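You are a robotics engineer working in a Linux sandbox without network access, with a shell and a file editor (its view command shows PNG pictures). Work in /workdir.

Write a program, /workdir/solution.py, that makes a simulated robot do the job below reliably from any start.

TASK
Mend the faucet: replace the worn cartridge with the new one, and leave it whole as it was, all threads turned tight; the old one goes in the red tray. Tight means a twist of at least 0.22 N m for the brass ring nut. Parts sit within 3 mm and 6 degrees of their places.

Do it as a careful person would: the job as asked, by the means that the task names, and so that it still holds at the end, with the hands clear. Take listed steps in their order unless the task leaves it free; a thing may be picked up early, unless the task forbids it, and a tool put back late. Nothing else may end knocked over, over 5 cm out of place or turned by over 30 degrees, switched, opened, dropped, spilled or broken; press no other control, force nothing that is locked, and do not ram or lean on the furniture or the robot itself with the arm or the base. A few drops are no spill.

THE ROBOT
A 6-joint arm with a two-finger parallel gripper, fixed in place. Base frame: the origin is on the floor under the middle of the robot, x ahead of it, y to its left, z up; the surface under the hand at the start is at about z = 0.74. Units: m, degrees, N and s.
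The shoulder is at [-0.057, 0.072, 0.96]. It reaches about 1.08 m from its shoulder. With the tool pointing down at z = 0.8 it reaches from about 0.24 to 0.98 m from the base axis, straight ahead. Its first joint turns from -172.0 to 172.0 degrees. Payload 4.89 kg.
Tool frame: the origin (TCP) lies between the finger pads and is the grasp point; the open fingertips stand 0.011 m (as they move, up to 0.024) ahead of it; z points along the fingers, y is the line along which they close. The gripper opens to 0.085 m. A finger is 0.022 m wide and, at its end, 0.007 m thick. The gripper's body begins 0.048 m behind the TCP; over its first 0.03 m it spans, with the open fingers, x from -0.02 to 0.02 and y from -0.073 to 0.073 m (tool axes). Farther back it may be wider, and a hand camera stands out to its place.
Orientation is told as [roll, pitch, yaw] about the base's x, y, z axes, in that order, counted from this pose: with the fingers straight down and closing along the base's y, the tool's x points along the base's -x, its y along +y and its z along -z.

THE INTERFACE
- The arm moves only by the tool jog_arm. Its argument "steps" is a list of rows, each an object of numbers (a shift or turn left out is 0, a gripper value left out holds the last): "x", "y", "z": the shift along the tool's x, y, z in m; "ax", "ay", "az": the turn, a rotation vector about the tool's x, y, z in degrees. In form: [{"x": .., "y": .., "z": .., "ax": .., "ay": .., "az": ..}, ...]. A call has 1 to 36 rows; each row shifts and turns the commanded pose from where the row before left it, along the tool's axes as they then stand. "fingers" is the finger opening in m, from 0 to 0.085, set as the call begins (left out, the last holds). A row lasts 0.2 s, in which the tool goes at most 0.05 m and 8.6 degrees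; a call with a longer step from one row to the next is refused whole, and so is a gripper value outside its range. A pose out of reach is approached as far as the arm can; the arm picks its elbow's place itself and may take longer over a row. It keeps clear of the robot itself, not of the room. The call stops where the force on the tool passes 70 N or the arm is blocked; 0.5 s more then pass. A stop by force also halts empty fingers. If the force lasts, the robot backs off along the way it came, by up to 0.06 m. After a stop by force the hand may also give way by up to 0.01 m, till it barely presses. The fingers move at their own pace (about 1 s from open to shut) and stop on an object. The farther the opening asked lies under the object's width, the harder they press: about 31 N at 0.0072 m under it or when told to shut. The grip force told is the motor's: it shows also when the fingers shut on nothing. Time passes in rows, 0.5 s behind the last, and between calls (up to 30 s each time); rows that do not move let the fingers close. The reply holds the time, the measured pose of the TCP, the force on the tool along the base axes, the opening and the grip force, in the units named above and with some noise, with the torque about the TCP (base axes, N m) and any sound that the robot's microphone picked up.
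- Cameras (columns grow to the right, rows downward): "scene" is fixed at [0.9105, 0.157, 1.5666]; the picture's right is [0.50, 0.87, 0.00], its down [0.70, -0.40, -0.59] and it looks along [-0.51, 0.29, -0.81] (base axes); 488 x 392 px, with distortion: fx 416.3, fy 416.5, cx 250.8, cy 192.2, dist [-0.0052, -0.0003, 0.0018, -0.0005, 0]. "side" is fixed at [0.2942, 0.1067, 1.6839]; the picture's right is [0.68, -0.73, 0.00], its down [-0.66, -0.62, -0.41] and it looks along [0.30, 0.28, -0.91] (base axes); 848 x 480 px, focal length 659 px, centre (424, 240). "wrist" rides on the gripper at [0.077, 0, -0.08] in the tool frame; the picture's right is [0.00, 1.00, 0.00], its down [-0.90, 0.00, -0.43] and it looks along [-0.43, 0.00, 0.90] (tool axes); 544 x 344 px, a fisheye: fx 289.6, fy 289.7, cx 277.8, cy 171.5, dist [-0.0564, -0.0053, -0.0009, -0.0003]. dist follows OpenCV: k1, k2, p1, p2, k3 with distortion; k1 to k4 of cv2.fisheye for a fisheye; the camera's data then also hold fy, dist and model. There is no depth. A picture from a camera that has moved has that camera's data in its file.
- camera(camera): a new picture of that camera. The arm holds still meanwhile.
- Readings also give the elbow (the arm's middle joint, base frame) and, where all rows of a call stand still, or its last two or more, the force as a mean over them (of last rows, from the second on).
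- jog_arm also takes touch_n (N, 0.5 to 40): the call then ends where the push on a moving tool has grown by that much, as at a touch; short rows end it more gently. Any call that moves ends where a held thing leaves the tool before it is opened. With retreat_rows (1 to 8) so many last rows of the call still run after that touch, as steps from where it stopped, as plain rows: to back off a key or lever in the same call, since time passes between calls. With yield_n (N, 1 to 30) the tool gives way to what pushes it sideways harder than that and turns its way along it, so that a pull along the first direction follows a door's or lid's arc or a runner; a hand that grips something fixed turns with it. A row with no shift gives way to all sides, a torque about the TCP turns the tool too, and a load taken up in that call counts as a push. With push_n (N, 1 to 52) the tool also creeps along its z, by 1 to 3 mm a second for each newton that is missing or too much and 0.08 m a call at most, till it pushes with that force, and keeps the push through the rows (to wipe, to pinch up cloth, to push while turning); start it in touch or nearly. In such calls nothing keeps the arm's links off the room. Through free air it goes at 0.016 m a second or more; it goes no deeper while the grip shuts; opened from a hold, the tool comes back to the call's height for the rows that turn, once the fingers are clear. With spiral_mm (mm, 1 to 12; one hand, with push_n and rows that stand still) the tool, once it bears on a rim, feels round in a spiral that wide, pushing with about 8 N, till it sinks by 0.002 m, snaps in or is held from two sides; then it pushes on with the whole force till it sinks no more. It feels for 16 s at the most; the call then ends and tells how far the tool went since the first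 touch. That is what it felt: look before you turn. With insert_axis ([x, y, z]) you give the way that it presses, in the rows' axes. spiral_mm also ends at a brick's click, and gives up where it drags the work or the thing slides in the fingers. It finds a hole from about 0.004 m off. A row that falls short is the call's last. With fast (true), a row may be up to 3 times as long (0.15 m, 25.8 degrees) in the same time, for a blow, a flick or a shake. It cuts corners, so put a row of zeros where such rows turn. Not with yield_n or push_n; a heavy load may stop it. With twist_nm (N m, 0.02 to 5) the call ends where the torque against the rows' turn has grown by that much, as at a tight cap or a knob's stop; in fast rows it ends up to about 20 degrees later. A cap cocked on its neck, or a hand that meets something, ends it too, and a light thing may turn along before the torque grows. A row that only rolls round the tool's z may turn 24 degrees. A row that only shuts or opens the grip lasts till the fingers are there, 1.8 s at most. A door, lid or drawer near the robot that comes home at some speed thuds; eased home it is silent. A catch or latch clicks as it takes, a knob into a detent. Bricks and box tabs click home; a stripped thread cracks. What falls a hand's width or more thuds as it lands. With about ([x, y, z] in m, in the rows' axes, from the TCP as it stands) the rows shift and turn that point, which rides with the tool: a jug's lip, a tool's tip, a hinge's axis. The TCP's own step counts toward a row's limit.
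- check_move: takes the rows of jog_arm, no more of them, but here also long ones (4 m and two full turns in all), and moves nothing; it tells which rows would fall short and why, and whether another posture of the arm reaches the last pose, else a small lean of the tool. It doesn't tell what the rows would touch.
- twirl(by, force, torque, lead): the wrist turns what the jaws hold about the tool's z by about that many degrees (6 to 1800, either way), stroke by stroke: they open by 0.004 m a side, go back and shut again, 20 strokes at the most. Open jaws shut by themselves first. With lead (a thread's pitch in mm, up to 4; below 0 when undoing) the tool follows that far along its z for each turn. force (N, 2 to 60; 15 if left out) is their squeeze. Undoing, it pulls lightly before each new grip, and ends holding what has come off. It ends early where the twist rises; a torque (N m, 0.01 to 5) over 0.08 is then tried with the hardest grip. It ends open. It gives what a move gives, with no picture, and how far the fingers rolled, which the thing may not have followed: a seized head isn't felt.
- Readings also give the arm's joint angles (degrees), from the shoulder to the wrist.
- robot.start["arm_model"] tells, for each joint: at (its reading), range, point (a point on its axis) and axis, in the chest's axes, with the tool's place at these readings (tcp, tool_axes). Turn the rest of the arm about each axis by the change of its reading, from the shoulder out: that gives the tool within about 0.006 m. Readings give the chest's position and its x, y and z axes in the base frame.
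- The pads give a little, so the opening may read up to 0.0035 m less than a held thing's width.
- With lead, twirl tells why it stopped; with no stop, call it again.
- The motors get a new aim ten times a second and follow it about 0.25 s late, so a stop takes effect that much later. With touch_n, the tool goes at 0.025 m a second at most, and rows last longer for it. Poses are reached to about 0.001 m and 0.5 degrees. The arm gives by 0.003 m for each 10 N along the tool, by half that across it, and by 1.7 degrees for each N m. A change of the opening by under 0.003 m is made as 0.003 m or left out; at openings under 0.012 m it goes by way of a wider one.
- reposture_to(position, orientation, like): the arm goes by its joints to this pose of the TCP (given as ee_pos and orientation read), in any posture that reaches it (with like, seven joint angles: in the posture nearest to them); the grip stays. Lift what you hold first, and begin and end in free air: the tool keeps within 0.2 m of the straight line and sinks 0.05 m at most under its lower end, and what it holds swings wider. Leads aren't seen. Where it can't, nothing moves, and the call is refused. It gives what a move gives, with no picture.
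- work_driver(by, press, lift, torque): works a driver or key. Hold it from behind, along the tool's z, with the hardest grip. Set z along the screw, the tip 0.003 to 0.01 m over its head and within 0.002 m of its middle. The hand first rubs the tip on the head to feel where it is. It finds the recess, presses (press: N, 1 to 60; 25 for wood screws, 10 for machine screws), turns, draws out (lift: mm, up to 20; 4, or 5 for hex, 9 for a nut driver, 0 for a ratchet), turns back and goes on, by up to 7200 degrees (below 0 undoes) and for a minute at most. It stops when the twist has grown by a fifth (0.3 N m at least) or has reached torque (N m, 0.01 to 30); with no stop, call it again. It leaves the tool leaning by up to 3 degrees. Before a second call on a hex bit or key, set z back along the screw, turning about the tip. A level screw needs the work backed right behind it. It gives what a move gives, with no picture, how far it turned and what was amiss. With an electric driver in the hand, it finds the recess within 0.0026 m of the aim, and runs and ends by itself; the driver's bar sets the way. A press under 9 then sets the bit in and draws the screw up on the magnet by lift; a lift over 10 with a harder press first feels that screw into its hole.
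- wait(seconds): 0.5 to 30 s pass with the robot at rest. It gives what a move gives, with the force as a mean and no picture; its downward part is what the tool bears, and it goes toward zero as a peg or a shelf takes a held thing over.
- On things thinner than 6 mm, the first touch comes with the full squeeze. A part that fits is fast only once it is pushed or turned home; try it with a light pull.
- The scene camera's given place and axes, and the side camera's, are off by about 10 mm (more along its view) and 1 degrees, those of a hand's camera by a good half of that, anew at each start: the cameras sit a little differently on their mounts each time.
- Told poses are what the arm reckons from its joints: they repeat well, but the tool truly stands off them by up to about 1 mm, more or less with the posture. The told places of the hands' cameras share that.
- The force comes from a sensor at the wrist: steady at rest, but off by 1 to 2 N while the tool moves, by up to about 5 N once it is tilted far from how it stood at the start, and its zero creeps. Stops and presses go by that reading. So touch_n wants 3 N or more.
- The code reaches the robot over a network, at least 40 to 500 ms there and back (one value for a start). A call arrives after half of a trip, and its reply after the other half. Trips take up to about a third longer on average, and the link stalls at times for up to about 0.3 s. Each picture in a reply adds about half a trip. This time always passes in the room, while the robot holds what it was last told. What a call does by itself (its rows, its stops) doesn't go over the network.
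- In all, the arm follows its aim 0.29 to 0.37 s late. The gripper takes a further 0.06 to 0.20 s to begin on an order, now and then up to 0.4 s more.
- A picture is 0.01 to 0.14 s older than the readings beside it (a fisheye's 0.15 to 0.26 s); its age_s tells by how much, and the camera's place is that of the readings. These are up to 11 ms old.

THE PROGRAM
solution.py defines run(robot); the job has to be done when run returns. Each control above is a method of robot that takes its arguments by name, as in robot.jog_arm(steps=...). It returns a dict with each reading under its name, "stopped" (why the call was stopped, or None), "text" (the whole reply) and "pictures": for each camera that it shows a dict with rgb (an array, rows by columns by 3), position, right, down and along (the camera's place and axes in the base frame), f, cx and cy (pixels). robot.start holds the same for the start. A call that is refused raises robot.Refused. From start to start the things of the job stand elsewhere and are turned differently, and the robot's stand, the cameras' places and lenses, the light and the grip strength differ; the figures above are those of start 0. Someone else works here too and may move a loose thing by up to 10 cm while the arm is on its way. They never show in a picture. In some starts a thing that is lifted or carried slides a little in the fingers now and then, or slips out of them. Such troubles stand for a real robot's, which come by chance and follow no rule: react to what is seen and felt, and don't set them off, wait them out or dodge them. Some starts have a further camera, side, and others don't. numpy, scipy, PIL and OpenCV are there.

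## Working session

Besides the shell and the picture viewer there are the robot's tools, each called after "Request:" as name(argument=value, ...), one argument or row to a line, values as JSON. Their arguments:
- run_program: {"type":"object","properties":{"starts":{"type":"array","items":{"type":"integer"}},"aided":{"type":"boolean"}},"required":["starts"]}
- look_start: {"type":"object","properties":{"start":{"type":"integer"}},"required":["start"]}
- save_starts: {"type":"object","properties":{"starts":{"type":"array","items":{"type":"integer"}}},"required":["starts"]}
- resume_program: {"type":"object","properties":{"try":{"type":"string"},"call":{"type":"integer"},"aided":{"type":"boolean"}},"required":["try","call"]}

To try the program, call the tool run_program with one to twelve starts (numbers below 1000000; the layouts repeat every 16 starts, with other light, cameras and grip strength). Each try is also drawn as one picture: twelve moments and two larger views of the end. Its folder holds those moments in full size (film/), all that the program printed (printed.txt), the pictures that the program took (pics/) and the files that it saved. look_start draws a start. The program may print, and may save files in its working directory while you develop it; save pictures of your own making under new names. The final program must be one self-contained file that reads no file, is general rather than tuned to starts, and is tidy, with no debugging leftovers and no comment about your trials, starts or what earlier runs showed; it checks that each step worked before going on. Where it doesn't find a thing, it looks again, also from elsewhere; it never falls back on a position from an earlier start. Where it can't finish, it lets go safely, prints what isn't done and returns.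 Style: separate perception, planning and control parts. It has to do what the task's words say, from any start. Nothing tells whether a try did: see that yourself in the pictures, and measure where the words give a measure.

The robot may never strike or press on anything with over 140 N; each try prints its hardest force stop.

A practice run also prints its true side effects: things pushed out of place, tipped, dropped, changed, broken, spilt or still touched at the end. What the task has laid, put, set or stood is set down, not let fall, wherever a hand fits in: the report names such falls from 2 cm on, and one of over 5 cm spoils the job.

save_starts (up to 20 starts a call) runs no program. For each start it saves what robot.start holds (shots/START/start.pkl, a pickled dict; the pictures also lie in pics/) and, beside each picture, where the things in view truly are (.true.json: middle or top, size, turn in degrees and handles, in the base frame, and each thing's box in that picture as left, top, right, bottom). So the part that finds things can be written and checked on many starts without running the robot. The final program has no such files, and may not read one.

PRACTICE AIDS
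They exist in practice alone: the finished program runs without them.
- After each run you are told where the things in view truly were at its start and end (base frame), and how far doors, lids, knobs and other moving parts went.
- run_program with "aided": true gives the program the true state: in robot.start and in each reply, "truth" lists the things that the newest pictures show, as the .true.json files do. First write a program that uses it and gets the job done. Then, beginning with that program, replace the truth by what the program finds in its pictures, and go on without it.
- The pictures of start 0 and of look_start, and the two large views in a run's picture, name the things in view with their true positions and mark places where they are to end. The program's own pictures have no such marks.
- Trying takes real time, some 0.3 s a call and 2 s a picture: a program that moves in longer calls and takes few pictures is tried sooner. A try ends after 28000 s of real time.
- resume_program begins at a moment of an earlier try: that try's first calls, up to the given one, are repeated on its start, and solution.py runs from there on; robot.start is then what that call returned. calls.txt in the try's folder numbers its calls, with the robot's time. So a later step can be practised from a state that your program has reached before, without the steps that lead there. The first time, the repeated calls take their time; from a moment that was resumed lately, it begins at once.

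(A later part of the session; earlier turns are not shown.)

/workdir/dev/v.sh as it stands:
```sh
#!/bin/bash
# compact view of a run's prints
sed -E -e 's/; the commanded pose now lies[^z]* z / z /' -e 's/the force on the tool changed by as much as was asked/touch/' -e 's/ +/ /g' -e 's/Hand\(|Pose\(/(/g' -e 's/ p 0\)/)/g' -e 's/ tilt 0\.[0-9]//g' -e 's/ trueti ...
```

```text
                                                                                                                                                                                                                                                                                                                                                                                                                                                                                                                                                                                                                                                                                                                                                                                                                                                                                                                                                                                                                                                                                                                                                                                                                                                                                                                                                                                                                                                                                                                                                                                                                                                                                                                                                                                                                                                                                                                                                                                                                                                                                                  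                                                                                                                                                                                                                                                                                                                                                                                                                                                                                     . mishaps []

start 20: the program ran to its end; ended at 801 s after 322 calls; force stops 0; side effects: none; picture: runs/025_start20/film.png
truly, at the start (base frame, m): new cartridge middle [0.445, 0.463, 0.779], turned -20.0 degrees; chrome dome cover middle [0.637, 0.58, 0.841], turned 0.0 degrees; chrome lever middle [0.667, 0.58, 0.879], turned 0.0 degrees; red tray top [0.816, 0.472, 0.744], turned -35.0 degrees
truly, at the end (base frame, m): new cartridge middle [0.637, 0.578, 0.838], turned 0.0 degrees; chrome dome cover middle [0.637, 0.58, 0.841], turned -12.0 degrees; chrome lever middle [0.667, 0.58, 0.879], turned 0.0 degrees; worn cartridge middle [0.804, 0.465, 0.783], turned 0.0 degrees; red tray top [0.816, 0.472, 0.744], turned -35.0 degrees; faucet leaflet middle [0.623, 0.875, 0.873], turned -8.0 degrees; red tray middle [0.816, 0.472, 0.754], turned -35.0 degrees
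                                                                                                                                                                                                                                                                                                                                                                                                                                                                                                                                                                                                                                                                                                                                                                                                                                                                                                                                                                                                                                                                                                                                                                                                                                                                                                                                                                                                                                                                                                                                                                                                                                                                                                                                                                                                                                                                                                                                                                                                                                                                                                                                                                                                                                                                                                                                                                                                                                                                                                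                                            . mishaps ['482 the fingers did not close on the part']

start 21: the program ran to its end; ended at 897 s after 328 calls; force stops 0; side effects: none; picture: runs/025_start21/film.png
truly, at the start (base frame, m): new cartridge middle [0.496, 0.393, 0.779], turned -29.0 degrees; chrome dome cover middle [0.637, 0.53, 0.841], turned 0.0 degrees; chrome lever middle [0.667, 0.53, 0.879], turned 0.0 degrees; red tray top [0.831, 0.453, 0.744], turned 7.0 degrees
truly, at the end (base frame, m): new cartridge middle [0.637, 0.528, 0.838], turned -1.0 degrees; chrome dome cover middle [0.638, 0.53, 0.841], turned 4.0 degrees; chrome lever middle [0.667, 0.53, 0.879], turned 1.0 degrees; worn cartridge middle [0.817, 0.444, 0.783], turned 0.0 degrees; red tray top [0.831, 0.453, 0.744], turned 7.0 degrees; faucet leaflet middle [0.612, 0.741, 0.873], turned 3.0 degrees; red tray middle [0.831, 0.453, 0.754], turned 7.0 degrees
                                                                                                                                                                                                                                                                                                                                                                                                                                                                                                                                                                                                                                                                                                                                                                                                                                                                                                                                                                                                                                                                                                                                                                                                                                                                                                                                                                                                                                                       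                                                                                                                                                                                                                                                                                                                                                                                                                                                                                                                                                                                                                                                                                                                                                                                                                                                                                                                                                                                                                                                                                         . mishaps ['712 a part slipped out of the fingers']

start 22: the program ran to its end; ended at 1193 s after 423 calls; force stops 0; side effects: none; picture: runs/025_start22/film.png
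truly, at the start (base frame, m): new cartridge middle [0.422, 0.505, 0.779], turned 133.0 degrees; chrome dome cover middle [0.537, 0.53, 0.841], turned 0.0 degrees; chrome lever middle [0.567, 0.53, 0.879], turned 0.0 degrees; red tray top [0.718, 0.389, 0.744], turned -26.0 degrees
truly, at the end (base frame, m): new cartridge middle [0.537, 0.529, 0.838], turned 1.0 degrees; chrome dome cover middle [0.537, 0.53, 0.841], turned -15.0 degrees; chrome lever middle [0.567, 0.529, 0.879], turned -1.0 degrees; worn cartridge middle [0.709, 0.384, 0.783], turned 0.0 degrees; red tray top [0.718, 0.389, 0.744], turned -26.0 degrees; faucet leaflet middle [0.519, 0.741, 0.873], turned 7.0 degrees; red tray middle [0.718, 0.389, 0.754], turned -26.0 degrees
                                                                                                                                                                                                                                                                                                                                                                                                                                                                                                                                                                                                                                                                                                                                                                                                                                                                                                                                                                                                                                                                                                                                                                                                                                                                                                                                                                                                                                                                                                                                                                                                                                                                                               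                                                                                                                                                                                                                                                                                                                                                                                                                                                                                                                                                                                                                                                                                                                                                                                                        . mishaps ['388 a part slipped out of the fingers', '774 a part slipped out of the fingers']

start 23: the program ran to its end; ended at 1147 s after 424 calls; force stops 0; side effects: none; picture: runs/025_start23/film.png
truly, at the start (base frame, m): new cartridge middle [0.441, 0.679, 0.779], turned -67.0 degrees; chrome dome cover middle [0.587, 0.68, 0.841], turned 0.0 degrees; chrome lever middle [0.617, 0.68, 0.879], turned 0.0 degrees; red tray top [0.759, 0.55, 0.744], turned -10.0 degrees; green tube middle [0.202, 0.584, 0.744]; green tube plug middle [0.242, 0.697, 0.748], turned 0.0 degrees
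truly, at the end (base frame, m): new cartridge middle [0.587, 0.679, 0.838], turned 0.0 degrees; chrome dome cover middle [0.587, 0.68, 0.841], turned -17.0 degrees; chrome lever middle [0.617, 0.68, 0.879], turned 0.0 degrees; worn cartridge middle [0.749, 0.542, 0.783], turned 0.0 degrees; red tray top [0.759, 0.55, 0.744], turned -10.0 degrees; faucet leaflet middle [0.575, 0.917, 0.873], turned -1.0 degrees; red tray middle [0.759, 0.55, 0.754], turned -10.0 degrees
                                                                                                                                                                                                                                                                                                                                                                                                                                                                                                                                                                                                                                                                                                                                                                                                                                                                                                                                                                                                                                                                                                                                                                                                                                                                                                                                                                                                                                                                                                                                                                                                                                                                                                                                                                                                                                                                                                                                                                                                   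                                                                                                                                                                                                                                                                                                                                                                                                                                                 . mishaps ['478 a part slipped out of the fingers', '539 a part slipped out of the fingers', '654 the nut was in the way of the new cartridge']

start 24: the program ran to its end; ended at 859 s after 339 calls; force stops 0; side effects: none; picture: runs/025_start24/film.png
truly, at the start (base frame, m): new cartridge middle [0.518, 0.468, 0.779], turned -21.0 degrees; chrome dome cover middle [0.537, 0.63, 0.841], turned 0.0 degrees; chrome lever middle [0.567, 0.63, 0.879], turned 0.0 degrees; red tray top [0.687, 0.484, 0.744], turned 4.0 degrees
truly, at the end (base frame, m): new cartridge middle [0.537, 0.629, 0.838], turned 0.0 degrees; chrome dome cover middle [0.537, 0.629, 0.841], turned -5.0 degrees; chrome lever middle [0.567, 0.63, 0.879], turned 0.0 degrees; worn cartridge middle [0.675, 0.476, 0.783], turned -1.0 degrees; red tray top [0.687, 0.484, 0.744], turned 4.0 degrees; faucet leaflet middle [0.539, 0.876, 0.873], turned 18.0 degrees; red tray middle [0.687, 0.484, 0.754], turned 4.0 degrees
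                                                                                                                                                                                                                                                                                                                                                                                                                                                                                                                                                                                                                                                                                                                                                                                                                                                                                                                                                                                                                                                                                                                                                                                                                                                                                                                                                                                                                                                                                                                                                                                                                                                                                                                                                                                                                                                                                                                                                                                                                                                                                                                                                                                                                                                                                                                                                                                                                                                                                                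                                                . mishaps ['338 a part slipped out of the fingers']

start 25: the program ran to its end; ended at 807 s after 319 calls; force stops 0; side effects: none; picture: runs/025_start25/film.png
truly, at the start (base frame, m): new cartridge middle [0.471, 0.52, 0.779], turned -98.0 degrees; chrome dome cover middle [0.637, 0.53, 0.841], turned 0.0 degrees; chrome lever middle [0.667, 0.53, 0.879], turned 0.0 degrees; red tray top [0.831, 0.491, 0.744], turned -10.0 degrees; green tube middle [0.252, 0.435, 0.744]
truly, at the end (base frame, m): new cartridge middle [0.637, 0.529, 0.838], turned 0.0 degrees; chrome dome cover middle [0.636, 0.531, 0.841], turned -16.0 degrees; chrome lever middle [0.667, 0.53, 0.879], turned 1.0 degrees; worn cartridge middle [0.822, 0.485, 0.783], turned 0.0 degrees; red tray top [0.831, 0.491, 0.744], turned -10.0 degrees; faucet leaflet middle [0.609, 0.729, 0.873], turned -3.0 degrees; red tray middle [0.831, 0.491, 0.754], turned -10.0 degrees
                                                                                                                                                                                                                                                                                                                                                                                                                                                                                                                                                                                                                                                                                                                                                                                                                                                                                                                                                                                                                                                                                                                                                                                                                                                                                                                                                                                                      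                                                                                                                                                                                                                                                                                                                                                                                                                                                                                                                                                                                                                                                                                                                                                                                                                                                                                                                                                                                                                                                                                                                                      . mishaps ['490 the fingers did not close on the part']

start 26: the program ran to its end; ended at 921 s after 332 calls; force stops 0; side effects: none; picture: runs/025_start26/film.png
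truly, at the start (base frame, m): new cartridge middle [0.355, 0.428, 0.779], turned 20.0 degrees; chrome dome cover middle [0.487, 0.53, 0.841], turned 0.0 degrees; chrome lever middle [0.517, 0.53, 0.879], turned 0.0 degrees; red tray top [0.671, 0.43, 0.744], turned 14.0 degrees; red tray middle [0.671, 0.43, 0.754], turned 14.0 degrees; faucet leaflet middle [0.431, 0.756, 0.873], turned -16.0 degrees
truly, at the end (base frame, m): new cartridge middle [0.487, 0.528, 0.838], turned 0.0 degrees; chrome dome cover middle [0.487, 0.531, 0.841], turned 5.0 degrees; chrome lever middle [0.517, 0.53, 0.879], turned -1.0 degrees; worn cartridge middle [0.658, 0.42, 0.783], turned 0.0 degrees; red tray top [0.671, 0.43, 0.744], turned 14.0 degrees; faucet leaflet middle [0.431, 0.756, 0.873], turned -16.0 degrees; red tray middle [0.671, 0.43, 0.754], turned 14.0 degrees
                                                                                                                                                                                                                                                                                                                                                                                                                                                                                                                                                                                                                                                                                                                                                                                                                                                                                                                                                                                                                                                                                                                                                                                                                                                                                                                                                                                                                                                                                                                                                                         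                                                                                                                                                                                                                                                                                                                                                                                                                                                                                                                                                                                                                                                                                                                                                                                                                                                                                                                                                                   . mishaps ['546 the fingers did not close on the part']

start 27: the program ran to its end; ended at 768 s after 312 calls; force stops 0; side effects: none; picture: runs/025_start27/film.png
truly, at the start (base frame, m): new cartridge middle [0.367, 0.423, 0.779], turned -51.0 degrees; chrome dome cover middle [0.487, 0.53, 0.841], turned 0.0 degrees; chrome lever middle [0.517, 0.53, 0.879], turned 0.0 degrees; red tray top [0.606, 0.407, 0.744], turned 12.0 degrees; green tube plug middle [0.062, 0.547, 0.748], turned 0.0 degrees; red tube plug middle [0.009, 0.547, 0.748], turned 0.0 degrees; green tube middle [0.102, 0.434, 0.744]; green tube plug middle [0.142, 0.547, 0.748], turned 0.0 degrees; red tube middle [-0.031, 0.435, 0.744]; red tube plug middle [-0.071, 0.548, 0.748], turned 0.0 degrees
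truly, at the end (base frame, m): new cartridge middle [0.487, 0.529, 0.838], turned 0.0 degrees; chrome dome cover middle [0.488, 0.53, 0.841], turned 4.0 degrees; chrome lever middle [0.517, 0.53, 0.879], turned 1.0 degrees; worn cartridge middle [0.598, 0.4, 0.783], turned 0.0 degrees; red tray top [0.606, 0.407, 0.744], turned 12.0 degrees; faucet leaflet middle [0.427, 0.778, 0.873], turned 15.0 degrees; red tray middle [0.606, 0.407, 0.754], turned 12.0 degrees
                                                                                                                                                                                                                                                                                                                                                                                                                                                                                                                                                                                                                                                                                                                                                                                                                                                                                                                                                                                                                                                                                                                                                                                                                                                                                                                                                                                                                                                                                                                                                                                                                                                                                                                                                                                                                                                                                                                                                                                                       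                                                                                                                                                                                                                                                                                                                                                                                                                                                                                                                                                                                . mishaps []
```

```bash
cd /workdir; for s in 20 25 26; do echo == $s; dev/v.sh 025_start$s 200 | awk '$1>=420 && $1<=620' | grep -v -E "turn_cartr|recover| find_part" | head -24; done
```

```text
== 20
 423 - lower ([0.6364 0.5806 0.8751] yaw -0.0) => True at [0.6363 0.5804 0.8946] F -0.8 
 441 * jog_arm the tool went since the first touch: [0.0013, 0.0005, 0.0] z 0.8778 gap 0.0092 Tz 0.03
 442 - push 10 => at [0.6377 0.5804 0.8779] F 3.1 
 444 - lower ([0.6377 0.5804 0.8751] yaw 0.3) => True at [0.6377 0.5801 0.8779] F -0.9 
 444 - feel_home ([0.6364 0.5806 0.8781] yaw -0.0) 0.038 0.007 (0, 5, -5, 10, -10) => True 
 447 - push 8 => at [0.6376 0.5802 0.8778] F 5.2 
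 455 TRUE moved new cartridge [0.445 0.463 0.779] -> [0.637 0.578 0.838] yaw 0.0 tilt 0
 458 - inspect new cartridge => ([0.6372 0.58 0.7984] yaw -0.6 sc 0.53) ERR [ 0.2 1. -0.6] yaw -0.6 
 458 < put_on => True 
 458 > put_on nut [call 182]
 466 - inspect nut [0] => ([0.5255 0.6714 0.7393] yaw -120.1 tilt 1.9 sc 0.72) ERR [-0.5 0.4 -0.7] yaw -155.1 
 466 - choose_grip nut -0.2995 [0] => ([0.5253 0.6706 0.7633] yaw 47.9) gap 0.066 
 480 - reach nut ([0.5253 0.6706 0.7633] yaw 47.9) gap 0.066  
 482 ! put_on Mishap the fingers did not close on the part
 487 > put_on nut [call 198]
 490 TRUE moved brass ring nut [0.526 0.671 0.748] -> [0.431 0.7 0.748] yaw 28.0 tilt 0
 494 - inspect nut [1] => ([0.4319 0.6999 0.7399] yaw -0.2 sc 0.69) ERR [ 0.9 -0.1 -0.1] yaw -28.2 cpu 7
 494 - choose_grip nut -0.2995 [1] => ([0.4319 0.6999 0.7639] yaw 47.8) gap 0.066 
 512 - reach nut ([0.4319 0.6999 0.7639] yaw 47.8) gap 0.066  
 529 - lower ([0.6364 0.5806 0.8531] yaw 35.8) => True at [0.6372 0.5803 0.8565] F 0.4 
 529 - feel_home ([0.6364 0.5806 0.8561] yaw 35.8) 0.008 0.0035 (0, 0) => True 
 532 - push 8 => at [0.6371 0.5803 0.8565] F 5.5 
 540 TRUE moved brass ring nut [0.431 0.7 0.748] -> [0.637 0.58 0.84 ] yaw 15.0 tilt 0
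 544 - inspect nut => ([0.6366 0.5801 0.8322] yaw -0.3 sc 0.60) ERR [-0.4 0.1 0.2] yaw -15.3 
== 25
 427 - inspect new cartridge [0] => ([0.4712 0.5191 0.7401] yaw -92.6 sc 0.41) ERR [-0.8 -0.8 0.1] yaw 5.4 
 427 - choose_grip new cartridge -0.01043 [0] => ([0.4713 0.5192 0.8191] yaw -2.6) gap 0.029 
 440 - reach new cartridge ([0.4713 0.5192 0.8191] yaw -2.6) gap 0.029  
 456 - lower ([0.6362 0.5299 0.8754] yaw 89.9) => True at [0.6365 0.53 0.8778] F 0.7 
 456 - feel_home ([0.6362 0.5299 0.8784] yaw 89.9) 0.038 0.007 (0, 5, -5, 10, -10) => True 
 459 - push 8 => at [0.6366 0.5301 0.8778] F 4.9 
 467 TRUE moved new cartridge [0.471 0.52 0.779] -> [0.637 0.529 0.838] yaw 0.0 tilt 0
 470 - inspect new cartridge => ([0.6368 0.5293 0.7987] yaw 0.6 sc 0.42) ERR [-0.2 -0.7 -0.3] yaw 0.6 
 470 < put_on => True 
 470 > put_on nut [call 179]
 478 - inspect nut [0] => ([0.7162 0.4089 0.7388] yaw -108.1 tilt 1.3 sc 0.68) ERR [-0.8 -0.1 -1.2] yaw 16.9 
 478 - choose_grip nut -0.01043 [0] => ([0.7161 0.4083 0.7628] yaw 23.9) gap 0.066 
 488 - reach nut ([0.7161 0.4083 0.7628] yaw 23.9) gap 0.066  
 490 ! put_on Mishap the fingers did not close on the part
 496 > put_on nut [call 192]
 499 TRUE moved brass ring nut [0.717 0.409 0.748] -> [0.628 0.387 0.748] yaw -110.0 tilt 0
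 503 - inspect nut [1] => ([0.6276 0.3867 0.7393] yaw -108.3 tilt 1.9 sc 0.67) ERR [-0.4 -0.3 -0.7] yaw 1.7 cpu 8
 503 - choose_grip nut -0.01043 [1] => ([0.6269 0.3863 0.7633] yaw -24.3) gap 0.066 
 523 - reach nut ([0.6269 0.3863 0.7633] yaw -24.3) gap 0.066  
 538 - lower ([0.6362 0.5299 0.8534] yaw 32.8) => True at [0.6367 0.5302 0.8567] F 0.1 
 538 - feel_home ([0.6362 0.5299 0.8564] yaw 32.8) 0.008 0.0035 (0, 0) => True 
 540 - push 8 => at [0.6367 0.5302 0.8567] F 4.3 
 548 TRUE moved brass ring nut [0.628 0.387 0.748] -> [0.637 0.53 0.84 ] yaw -57.0 tilt 0
 552 - inspect nut => ([0.6363 0.5291 0.8319] yaw 0.1 sc 0.50) ERR [-0.7 -0.9 -0.1] yaw 57.1 
== 26
 420 - set_down ([0.6579 0.4209 0.8224] yaw 0.0) => True 
 427 - inspect worn cartridge [0] => ([0.6573 0.4208 0.7432] yaw -2.0 sc 0.39) ERR [-0.7 -0.2 -0.8] yaw -2.0 
 427 < discard => True 
 427 > put_on new cartridge [call 149]
 445 - inspect new cartridge [0] => ([0.3547 0.4293 0.7393] yaw 17.2 sc 0.48) ERR [ 0. 0.4 -0.7] yaw -2.8 
 445 - choose_grip new cartridge -0.1247 [0] => ([0.3548 0.4295 0.8183] yaw 17.2) gap 0.029 
 463 - reach new cartridge ([0.3548 0.4295 0.8183] yaw 17.2) gap 0.029  
 483 - lower ([0.4872 0.5296 0.8744] yaw 0.2) => True at [0.4878 0.5299 0.8832] F -0.7 
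 501 * jog_arm the tool went since the first touch: [-0.0007, -0.0006, 0.0002] z 0.8774 gap 0.0092 Tz -0.05
 502 - push 10 => at [0.4863 0.529 0.8775] F 2.9 
 504 - lower ([0.4863 0.529 0.8744] yaw 0.2 p -1) => True at [0.4865 0.5291 0.8775] F 0.8 
 504 - feel_home ([0.4872 0.5296 0.8774] yaw 0.2) 0.038 0.007 (0, 5, -5, 10, -10) => True 
 507 - push 8 => at [0.4866 0.5292 0.8775] F 5.3 
 515 TRUE moved new cartridge [0.355 0.428 0.779] -> [0.488 0.528 0.838] yaw 0.0 tilt 0
 520 - inspect new cartridge => ([0.4876 0.5293 0.7979] yaw -0.1 sc 0.55) ERR [-0.4 0.3 -1.1] yaw -0.1 
 520 < put_on => True 
 520 > put_on nut [call 186]
 528 - inspect nut [0] => ([0.3473 0.5999 0.7388] yaw 144.5 tilt 2.0 sc 0.73) ERR [ 0.3 -0.1 -1.2] yaw 115.5 
 528 - choose_grip nut -0.1247 [0] => ([0.3473 0.6008 0.7628] yaw 48.5) gap 0.066 
 543 - reach nut ([0.3473 0.6008 0.7628] yaw 48.5) gap 0.066  
 546 ! put_on Mishap the fingers did not close on the part
 551 > put_on nut [call 202]
 555 TRUE moved brass ring nut [0.347 0.6 0.748] -> [0.277 0.607 0.748] yaw 31.0 tilt 0
 559 - inspect nut [1] => ([0.2773 0.6066 0.7387] yaw 47.4 tilt 1.2 sc 0.64) ERR [ 0.3 -0.4 -1.3] yaw 16.4 cpu 8
```

```bash
cd /workdir && for s in 22; do echo == $s; dev/v.sh 025_start$s 200 | grep -v -E "turn_cartr|recover| find_part|is_bare" | cut -c1-200; done
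```

```text
== 22
 0 > survey [call 0]
 6 - find_faucet [0.5814 0.4347 0.74 ] 0.22 => ([0.5352 0.5275 0.7342] yaw 2.8 sc 0.33) cpu 12
 43 - calibrate 8 views [0.4852 0.4775 0.7342] => ([ 0.0001 0.0053 0.0099 -0.0062 -0.0052 -0.0029], 0.739, 3262) cpu 7
 43 - find_faucet 4 views [0.5352 0.5275 0.739 ] 0.05 => ([0.5369 0.5306 0.7404] yaw 0.1 sc 0.45) 
 43 - find_tray 4 views => ([0.7195 0.3905 0.7407] yaw 154.4 sc 0.37) 
 43 < survey  ([0.5368 0.5306 0.7409] yaw 0.1 sc 0.00)([0.4218 0.5045 0.7406] yaw 27.1 sc 0.38)[ 0.0001 0.0053 0.0099 -0.0062 -0.0052 -0.0029] 
 43 > take_off lever [call 23]
 79 - inspect lever [0] => ([0.5375 0.53 0.8611] yaw 0.2 sc 0.54) ERR [ 0.5 -0. 0.1] yaw 0.2 
 79 - choose_grip lever None [0] => ([0.5375 0.53 0.8871] yaw 0.2) gap 0.060 
 89 - reach lever ([0.5375 0.53 0.8871] yaw 0.2) gap 0.060  
 93 * jog_arm heard: pop z 0.9014 gap 0.04 Tz -0.02
 93 - parking_place lever ([-0.0007 -0.0003 0.0261] yaw 180.0 tilt 179.4 sc 0.00) 0.04 0.2 => ([0.5068 0.4106 0.7671] yaw 0.2) 
 105 - lower ([0.5068 0.4106 0.7621] yaw 0.2) => True at [0.5068 0.4105 0.7662] F 0.5 
 110 - set_down ([0.5068 0.4106 0.7671] yaw 0.2) => True 
 116 - inspect lever [0] => ([0.5077 0.411 0.7406] yaw 0.7 sc 0.44) ERR [0.7 1. 0.6] yaw 0.7 
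 116 < take_off => True 
 116 > take_off dome [call 50]
 126 - inspect dome [0] => ([0.5374 0.53 0.8269] yaw 0.0 sc 0.42) ERR [0.4 0. 0.9] yaw 0.0 
 126 - choose_grip dome None [0] => ([0.5374 0.53 0.8529] yaw 24.0) gap 0.073 
 137 - reach dome ([0.5374 0.53 0.8529] yaw 24.0) gap 0.073  
 142 - parking_place dome ([ 0.0002 -0.0005 0.0258] yaw -156.1 tilt 179.9 sc 0.00) 0.054 23.9 => ([0.3368 0.5306 0.7668] yaw 23.9) 
 156 - lower ([0.3368 0.5306 0.7618] yaw 23.9) => True at [0.3368 0.5305 0.7672] F 0.9 
 160 - set_down ([0.3368 0.5306 0.7668] yaw 23.9) => True 
 166 - inspect dome [0] => ([0.3368 0.5302 0.7407] yaw -0.2 sc 0.38) ERR [0.8 0.2 0.7] yaw -0.2 
 166 < take_off => True 
 166 > find_axis [call 78]
 184 < find_axis => True ([0.5374 0.5304 0.7409] yaw 0.1 sc 0.00)([0.4218 0.5045 0.7406] yaw 27.1 sc 0.38)[ 0.0001 0.0053 0.0099 -0.0062 -0.0052 -0.0029] 
 184 > take_off nut [call 87]
 191 - inspect nut [0] => ([0.5374 0.5299 0.8277] yaw 0.1 sc 0.50) ERR [ 0.4 -0.1 -0.3] yaw 0.1 
 191 - choose_grip nut None [0] => ([0.5374 0.5299 0.8517] yaw 84.1) gap 0.066 
 201 - reach nut ([0.5374 0.5299 0.8517] yaw 84.1) gap 0.066  
 267 * twirl fingers rolled: -820.0 | strokes: 6 z 0.8556 gap 0.0703 Tz -0.01
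 305 * twirl fingers rolled: -250.0 | strokes: 3 z 0.8579 gap 0.0696 Tz -0.01
 334 * twirl fingers rolled: -250.0 | strokes: 3 | stopped: it has come off its thread and is still held z 0.8619 gap 0.046 Tz -0.02
 334 - unscrew  
 337 - parking_place nut ([-0.0005 -0.0004 0.0247] yaw -96.4 tilt 179.7 sc 0.00) 0.046 144.2 => ([0.4174 0.4204 0.7657] yaw 144.2) 
 350 - lower ([0.4174 0.4204 0.7607] yaw 144.2) => True at [0.4176 0.4203 0.7649] F 1.6 
 354 - set_down ([0.4174 0.4204 0.7657] yaw 144.2) => True 
 362 - inspect nut [0] => ([0.4173 0.421 0.7396] yaw -72.1 tilt 1.1 sc 0.70) ERR [ 0.3 1. -0.4] yaw 53.9 
 362 < take_off => True 
 362 > discard worn cartridge [call 122]
 370 - inspect worn cartridge [0] => ([0.5377 0.5302 0.7984] yaw 0.1 sc 0.34) ERR [ 0.7 0.2 -0.6] yaw 0.1 
 370 - choose_grip worn cartridge None [0] => ([0.5377 0.5302 0.8774] yaw 0.1) gap 0.029 
 382 - reach worn cartridge ([0.5377 0.5302 0.8774] yaw 0.1) gap 0.029  
 388 * jog_arm stopped in row 3: the held thing left the tool z 0.9352 gap 0.0 Tz -0.02
 388 ! discard Mishap a part slipped out of the fingers
 393 > discard worn cartridge [call 140]
 398 - inspect worn cartridge [0] => ([0.5392 0.5309 0.7974] yaw -0.4 tilt 1.4 sc 0.31) ERR [ 2.2 1.9 -1.6] yaw -2.4 cpu 14
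 443 - inspect worn cartridge [1] => ([0.5391 0.5307 0.7961] yaw 1.4 tilt 1.0 sc 0.19) ERR [ 2.1 1.7 -2.9] yaw -0.6 cpu 14
 496 - inspect worn cartridge [2] => ([0.5285 0.5264 0.8334] yaw -7.4 tilt 46.6 sc 0.20) ERR [-8.4 -2.6 34.4] yaw -9.4 cpu 15
 554 - inspect worn cartridge [3] => ([0.5326 0.5283 0.841 ] yaw -60.8 tilt 26.8 sc 0.17) ERR [-4.3 -0.7 42. ] yaw -62.8 cpu 12
 613 - inspect worn cartridge [4] => ([0.5393 0.5285 0.8232] yaw -2.9 tilt 1.6 sc 0.15) ERR [ 2.3 -0.5 24.2] yaw -4.9 cpu 13
 613 - choose_grip worn cartridge None [0] => ([0.5378 0.5296 0.8764] yaw -0.4) gap 0.029 
 634 - reach worn cartridge ([0.5378 0.5296 0.8764] yaw -0.4) gap 0.029  
 644 - find_tray 1 views => ([0.7182 0.3888 0.7408] yaw 153.8 sc 0.46) 
 652 - lower ([0.7092 0.3843 0.8187] yaw -0.1) => True at [0.7091 0.3845 0.8225] F 1.2 
 657 - set_down ([0.7092 0.3843 0.8237] yaw -0.1) => True 
 662 - inspect worn cartridge [0] => ([0.71 0.3855 0.7412] yaw -16.7 sc 0.37) ERR [ 1. 0.5 -2.8] yaw -16.7 
 662 < discard => True 
 662 > put_on new cartridge [call 198]
 681 - inspect new cartridge [0] => ([0.422 0.5045 0.7397] yaw 134.6 sc 0.41) ERR [ 0.7 0.2 -0.3] yaw 1.6 
 681 - choose_grip new cartridge 0.1218 [0] => ([0.4219 0.5044 0.8187] yaw 134.6) gap 0.029 
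 696 - reach new cartridge ([0.4219 0.5044 0.8187] yaw 134.6) gap 0.029  
 714 - lower ([0.5374 0.5304 0.8759] yaw -0.0) => True at [0.5377 0.5301 0.8818] F 0.6 
 732 * jog_arm the tool went since the first touch: [-0.0004, -0.0016, 0.0002] z 0.8822 gap 0.0092 Tz -0.01
 733 - push 10 => at [0.5372 0.5283 0.8822] F 7.3 
 733 - feel_home ([0.5374 0.5304 0.8789] yaw -0.0) 0.038 0.007 (0, 5, -5, 10, -10) => True 
 736 - push 8 => at [0.5372 0.5283 0.8822] F 3.6 
 743 TRUE moved new cartridge [0.422 0.505 0.779] -> [0.537 0.529 0.838] yaw 1.0 tilt 0
 746 - inspect new cartridge => ([0.5379 0.5307 0.7983] yaw 0.4 sc 0.47) ERR [ 0.9 0.7 -0.7] yaw -0.6 
 746 < put_on => True 
 746 > put_on nut [call 230]
 754 - inspect nut [0] => ([0.4175 0.4209 0.7394] yaw -71.7 sc 0.70) ERR [ 0.5 0.9 -0.6] yaw 54.3 
 754 - choose_grip nut 0.1218 [0] => ([0.4175 0.4207 0.7634] yaw 36.3) gap 0.066 
 768 - reach nut ([0.4175 0.4207 0.7634] yaw 36.3) gap 0.066  
 774 * jog_arm stopped in row 6: the held thing left the tool z 0.9 gap 0.0211 Tz -0.03
 774 ! put_on Mishap a part slipped out of the fingers
 778 > put_on nut [call 247]
 780 TRUE moved brass ring nut [0.417 0.42 0.748] -> [0.433 0.405 0.748] yaw -124.0 tilt 0
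 784 - inspect nut [0] => ([0.4337 0.4056 0.7388] yaw -96.4 sc 0.68) ERR [ 0.7 0.6 -1.2] yaw 27.6 cpu 6
 796 - inspect lever [0] => ([0.5077 0.4109 0.7406] yaw 0.6 sc 0.44) ERR [0.7 0.9 0.6] yaw 0.6 
 796 - choose_grip nut 0.1218 [0] => ([0.4336 0.4054 0.7628] yaw 35.6) gap 0.066 
 810 - reach nut ([0.4336 0.4054 0.7628] yaw 35.6) gap 0.066  
 827 - lower ([0.5374 0.5304 0.8539] yaw 37.2) => True at [0.5381 0.5301 0.8674] F 0.2 
 839 * jog_arm the tool went since the first touch: [0.0, -0.0001, -0.0007] | stopped in row 4: it sank and bears again, or is held from two sides z 0.8666 gap 0.046 Tz -0.02
 840 - push 10 => at [0.5382 0.53 0.8689] F -0.6 
 848 - lower ([0.5374 0.5304 0.8539] yaw 37.2) => True at [0.5379 0.5299 0.8668] F 0.5 
 854 * jog_arm the tool went since the first touch: [0.0001, 0.0001, -0.0001] | stopped in row 4: it sank and bears again, or is held from two sides z 0.8667 gap 0.046 Tz -0.05
 855 - push 10 => at [0.538 0.5301 0.869 ] F -0.8 
 856 - feel_home ([0.5374 0.5304 0.8569] yaw 37.2) 0.008 0.0035 (0, 0) => False 
 856 - parking_place nut ([-0.0005 0.0001 0.0241] yaw -48.4 tilt 179.4 sc 0.00) 0.046 36.9 => ([0.4174 0.5004 0.7652] yaw 36.9) 
 868 - lower ([0.4174 0.5004 0.7602] yaw 36.9) => True at [0.4172 0.5003 0.7743] F 1.0 
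 872 - set_down ([0.4174 0.5004 0.7652] yaw 36.9) => True 
 872 < put_on => False 
 872 > put_on nut [call 292]
 879 - inspect nut [0] => ([0.4171 0.5008 0.7391] yaw -84.8 tilt 1.1 sc 0.70) ERR [ 0.1 0.8 -0.9] yaw 29.2 
 879 - choose_grip nut 0.1218 [0] => ([0.4168 0.5004 0.7631] yaw 35.2) gap 0.066 
 894 - reach nut ([0.4168 0.5004 0.7631] yaw 35.2) gap 0.066  
 912 - lower ([0.5374 0.5304 0.8539] yaw 37.2) => True at [0.5372 0.5297 0.8593] F 0.8 
 912 - feel_home ([0.5374 0.5304 0.8569] yaw 37.2) 0.008 0.0035 (0, 0) => True 
 914 - push 8 => at [0.5369 0.5297 0.8556] F 3.1 
 922 TRUE moved brass ring nut [0.417 0.5 0.748] -> [0.537 0.53 0.84 ] yaw -112.0 tilt 0
 926 - inspect nut => ([0.5376 0.5303 0.832 ] yaw 0.1 sc 0.55) ERR [ 0.6 0.3 -0. ] yaw 112.1 
 926 < put_on => True 
 926 > tighten [call 324]
 1005 * twirl fingers rolled: 1050.0 | strokes: 7 z 0.8514 gap 0.0684 Tz -0.01
 1031 * twirl fingers rolled: 61.0 | strokes: 3 | stopped: the twist at the wrist rose to the torque asked for z 0.8573 gap 0.0688 Tz 0.0
 1034 * jog_arm stopped in row 4: the torque grew by the amount asked z 0.8572 gap 0.046 Tz -0.05
 1036 - resists_twist 0.3 => True 
 1039 < tighten => True 
 1039 > put_on dome [call 335]
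 1047 - inspect dome [0] => ([0.3362 0.5307 0.7405] yaw -0.2 sc 0.41) ERR [0.2 0.7 0.5] yaw -0.2 
 1047 - choose_grip dome 0.1218 [0] => ([0.3362 0.5307 0.7665] yaw 47.8) gap 0.073 
 1060 - reach dome ([0.3362 0.5307 0.7665] yaw 47.8) gap 0.073  
 1079 - lower ([0.5374 0.5304 0.8499] yaw 37.2) => True at [0.5377 0.5302 0.8523] F 0.5 
 1079 - feel_home ([0.5374 0.5304 0.8529] yaw 37.2) 0.018 0.009 (0, 0) => True 
 1082 - push 8 => at [0.5378 0.5302 0.8522] F 4.8 
 1090 TRUE moved chrome dome cover [0.336 0.53 0.755] -> [0.537 0.53 0.841] yaw -15.0 tilt 0
 1094 - inspect dome => ([0.5377 0.5305 0.8266] yaw 0.0 sc 0.43) ERR [0.7 0.5 0.6] yaw 15.0 
 1094 < put_on => True 
 1094 > put_on lever [call 367]
 1101 - inspect lever [0] => ([0.5079 0.4106 0.7406] yaw 0.9 sc 0.44) ERR [0.9 0.6 0.6] yaw 0.9 
 1101 - choose_grip lever 0.1218 [0] => ([0.5079 0.4106 0.7666] yaw 0.9) gap 0.060 
 1115 - reach lever ([0.5079 0.4106 0.7666] yaw 0.9) gap 0.060  
 1129 - lower ([0.5374 0.5304 0.8849] yaw 0.0) => True at [0.5376 0.5294 0.8891] F 1.4 
 1129 - feel_home ([0.5374 0.5304 0.8879] yaw 0.0) 0.014 0.009 (0, 5, -5, 10, -10) => True 
 1132 - push 8 => at [0.5375 0.5297 0.8887] F 4.9 
 1139 TRUE moved chrome lever [0.537 0.41 0.758] -> [0.567 0.529 0.88 ] yaw -1.0 tilt 0
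 1143 - inspect lever => ([0.5372 0.5303 0.8619] yaw -0.5 sc 0.54) ERR [ 0.2 0.8 -0.1] yaw 0.5 
 1143 < put_on => True 
 1143 > press_lever [call 394]
 1152 - lower ([0.5374 0.5304 0.9083] yaw 0.1) => True at [0.5378 0.5305 0.9131] F 1.1 
 1154 * jog_arm heard: snap z 0.9116 gap 0.0 Tz -0.02
 1155 - push 30 => at [0.5383 0.5312 0.9118] F 16.9 
 1178 - resists_pull 0.49 2.5 => True 
 1188 - inspect lever => ([0.5371 0.5302 0.8611] yaw 1.1 sc 0.45) ERR [0.1 0.7 0.1] yaw 2.1 
 1188 < press_lever => True 
The faucet is mended, and the worn cartridge is in the red tray.
 . mishaps ['388 a part slipped out of the fingers', '774 a part slipped out of the fingers']
```

```bash
cd /workdir && for s in 23; do echo == $s; dev/v.sh 025_start$s 200 | awk '$1>=400 && $1<=900' | grep -v -E "turn_cartr|recover| find_part|is_bare" | cut -c1-200; done; for s in 21 24; do echo == $s; dev/v.sh 025_start$s 200 | grep -B3 -A8 "left the tool"| grep -v -E "turn_cartr|recover| find_part|is_bare"; done
```

```text
== 23
 403 - find_tray 1 views => ([0.7579 0.5506 0.7407] yaw 169.7 sc 0.42) 
 412 - lower ([0.748 0.5429 0.8185] yaw -0.5) => True at [0.7486 0.543 0.8226] F 0.6 
 418 - set_down ([0.748 0.5429 0.8235] yaw -0.5) => True 
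 424 - inspect worn cartridge [0] => ([0.7478 0.5439 0.745 ] yaw -0.3 sc 0.38) ERR [-1.2 0.9 1. ] yaw -0.3 
 424 < discard => True 
 424 > put_on new cartridge [call 142]
 445 - inspect new cartridge [0] => ([0.441 0.6795 0.7403] yaw -67.7 sc 0.48) ERR [-1. 0.1 0.3] yaw -0.7 
 456 - inspect nut [0] => ([0.4668 0.7501 0.7395] yaw -119.7 sc 0.73) ERR [-0.2 0.1 -0.5] yaw -157.7 
 456 - choose_grip new cartridge -0.1032 [0] => ([0.4411 0.6795 0.8193] yaw 22.3) gap 0.029 
 472 - reach new cartridge ([0.4411 0.6795 0.8193] yaw 22.3) gap 0.029  
 478 * jog_arm stopped in row 6: the held thing left the tool z 0.9357 gap 0.0 Tz -0.01
 478 ! put_on Mishap a part slipped out of the fingers
 484 > put_on new cartridge [call 169]
 506 - inspect new cartridge [0] => ([0.4401 0.6804 0.7404] yaw -69.2 sc 0.49) ERR [-0.9 0.1 0.4] yaw -1.2 
 517 - inspect nut [0] => ([0.4666 0.7501 0.7399] yaw -119.3 tilt 1.0 sc 0.72) ERR [-0.4 0.1 -0.1] yaw -157.3 
 517 - choose_grip new cartridge -0.1032 [0] => ([0.4402 0.6805 0.8194] yaw 20.8) gap 0.029 
 531 - reach new cartridge ([0.4402 0.6805 0.8194] yaw 20.8) gap 0.029  
 539 * jog_arm heard: thud | stopped in row 4: the held thing left the tool z 0.9356 gap 0.0 Tz 0.01
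 539 ! put_on Mishap a part slipped out of the fingers
 545 > put_on new cartridge [call 199]
 551 TRUE moved new cartridge [0.44 0.68 0.779] -> [0.423 0.723 0.757] yaw -139.0 tilt 90
 568 - inspect new cartridge [0] => ([0.4486 0.6944 0.7558] yaw 52.6 tilt 88.4 sc 0.43) TOPPLED true centre [0.423, 0.723, 0.757] yaw -139.0 tilt 90 z [0.736, 0.779] mine [0.4241 0.7244 0.7571] cpu 23
 601 - inspect dome [0] => ([0.3654 0.7293 0.7406] yaw -0.8 sc 0.46) ERR [-0.6 0.3 0.6] yaw -0.8 
 609 - inspect nut [0] => ([0.4669 0.7503 0.7391] yaw -73.4 tilt 1.4 sc 0.70) ERR [-0.1 0.3 -0.9] yaw -111.4 
 609 - choose_grip new cartridge -0.1032 [0] => ([0.4301 0.7154 0.769 ] yaw -48.7 p -30) gap 0.044 cpu 7
 609 - choose_grip nut None [0] => ([0.467 0.7497 0.7631] yaw 46.6) gap 0.066 
 632 - reach nut ([0.467 0.7497 0.7631] yaw 46.6) gap 0.066  
 636 - parking_place nut ([ 0.0003 -0.0001 0.0234] yaw -60.3 tilt 178.0 sc 0.00) 0.0472 46.2 => ([0.3966 0.63 0.7649] yaw 46.2) 
 649 - lower ([0.3966 0.63 0.7599] yaw 46.2) => True at [0.3968 0.6307 0.7629] F -0.2 
 654 - set_down ([0.3966 0.63 0.7649] yaw 46.2) => True 
 654 ! put_on Mishap the nut was in the way of the new cartridge
 658 > put_on new cartridge [call 239]
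 676 - inspect new cartridge [0] => ([0.4488 0.6941 0.7559] yaw 43.7 tilt 89.3 sc 0.45) TOPPLED true centre [0.423, 0.723, 0.757] yaw -139.0 tilt 90 z [0.736, 0.779] mine [0.4245 0.7242 0.7567] 
 686 - inspect dome [0] => ([0.3654 0.7295 0.7405] yaw 0.2 sc 0.45) ERR [-0.6 0.5 0.5] yaw 0.2 
 686 - choose_grip new cartridge -0.1032 [0] => ([0.4305 0.7153 0.769 ] yaw -49.1 p -30) gap 0.054 
 700 - reach new cartridge ([0.4305 0.7153 0.769 ] yaw -49.1 p -30) gap 0.054  
 704 - parking_place new cartridge ([-0.018 -0.0001 0.0247] yaw 25.1 tilt 120.6 sc 0.00) 0.0368 -48.8 => ([0.3166 0.63 0.7689] yaw -46.7 p 59) 
 726 - lower ([0.3166 0.63 0.7639] yaw -46.7 p 59) => True at [0.3175 0.6301 0.7693] F 0.2 
 731 - set_down ([0.3166 0.63 0.7689] yaw -46.7 p 59) => True 
 731 < put_on => False 
 731 > put_on new cartridge [call 270]
 750 - inspect new cartridge [0] => ([0.3097 0.6399 0.7403] yaw -61.2 sc 0.49) ERR [-0.1 0.4 0.3] yaw -2.2 
 750 - choose_grip new cartridge -0.1032 [0] => ([0.3097 0.6399 0.8193] yaw 28.8) gap 0.029 
 766 - reach new cartridge ([0.3097 0.6399 0.8193] yaw 28.8) gap 0.029  
 785 - lower ([0.5866 0.68 0.8757] yaw 89.9) => True at [0.5865 0.6795 0.8804] F 0.5 
 785 - feel_home ([0.5866 0.68 0.8787] yaw 89.9) 0.038 0.007 (0, 5, -5, 10, -10) => True 
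 788 - push 8 => at [0.5865 0.6796 0.8803] F 5.8 
 794 TRUE moved new cartridge [0.309 0.639 0.779] -> [0.587 0.679 0.838] yaw 0.0 tilt 0
 798 - inspect new cartridge => ([0.5864 0.6804 0.7986] yaw 0.2 sc 0.53) ERR [-0.6 0.4 -0.4] yaw 0.2 
 798 < put_on => True 
 798 > put_on nut [call 299]
 807 - inspect nut [0] => ([0.3964 0.6304 0.7394] yaw -154.9 sc 0.73) ERR [-0.6 0.4 -0.6] yaw 166.1 
 807 - choose_grip nut -0.1032 [0] => ([0.3963 0.6307 0.7634] yaw 49.1) gap 0.066 
 819 - reach nut ([0.3963 0.6307 0.7634] yaw 49.1) gap 0.066  
 839 - lower ([0.5866 0.68 0.8537] yaw 43.3) => True at [0.587 0.6796 0.8568] F 0.2 
 839 - feel_home ([0.5866 0.68 0.8567] yaw 43.3) 0.008 0.0035 (0, 0) => True 
 842 - push 8 => at [0.587 0.6796 0.8568] F 4.5 
 852 TRUE moved brass ring nut [0.397 0.63 0.748] -> [0.587 0.68 0.84 ] yaw 33.0 tilt 0
 856 - inspect nut => ([0.5869 0.68 0.8322] yaw -0.1 sc 0.59) ERR [-0.1 -0. 0.2] yaw -33.1 
 856 < put_on => True 
 856 > tighten [call 328]
== 21
 691 - choose_grip dome -0.2048 [0] => ([0.5976 0.4093 0.7658] yaw 23.9) gap 0.073 
 707 - reach dome ([0.5976 0.4093 0.7658] yaw 23.9) gap 0.073  
 712 ! put_on Mishap a part slipped out of the fingers
 714 * jog_arm stopped in row 3: the held thing left the tool z 0.8219 gap 0.0 Tz -0.01
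 716 > put_on dome [call 238]
 720 TRUE moved chrome dome cover [0.598 0.41 0.755] -> [0.594 0.42 0.755] yaw -6.0 tilt 0
 724 - inspect dome [0] => ([0.5941 0.4195 0.7399] yaw -1.4 sc 0.49) ERR [ 0.1 -0.5 -0.1] yaw 4.6 
 724 - choose_grip dome -0.2048 [1] => ([0.5941 0.4195 0.7659] yaw 22.6) gap 0.073 
 740 - reach dome ([0.5941 0.4195 0.7659] yaw 22.6) gap 0.073  
 762 - lower ([0.6374 0.5298 0.8491] yaw 32.7) => True at [0.6375 0.5299 0.8522] F 0.4 
== 24
 288 * twirl fingers rolled: -880.0 | strokes: 6 z 0.8549 gap 0.0704 Tz 0.0
 328 * twirl fingers rolled: -250.0 | strokes: 3 z 0.858 gap 0.0683 Tz 0.01
 334 - unscrew  
 338 * jog_arm stopped in row 7: the held thing left the tool z 0.8755 gap 0.026 Tz -0.02
 338 ! take_off Mishap a part slipped out of the fingers
 342 > take_off nut [call 110]
 348 - inspect nut [0] => ([0.5373 0.6298 0.8315] yaw -136.8 tilt 1.4 sc 0.59) ERR [ 0.3 -0.2 -0.5] yaw 166.2 
 354 - inspect nut [0] => ([0.5372 0.6298 0.8319] yaw 0.1 tilt 1.6 sc 0.59) ERR [ 0.2 -0.2 -0.1] yaw -56.9 
 354 - choose_grip nut None [1] => ([0.5378 0.63 0.8559] yaw 60.1) gap 0.066 
```

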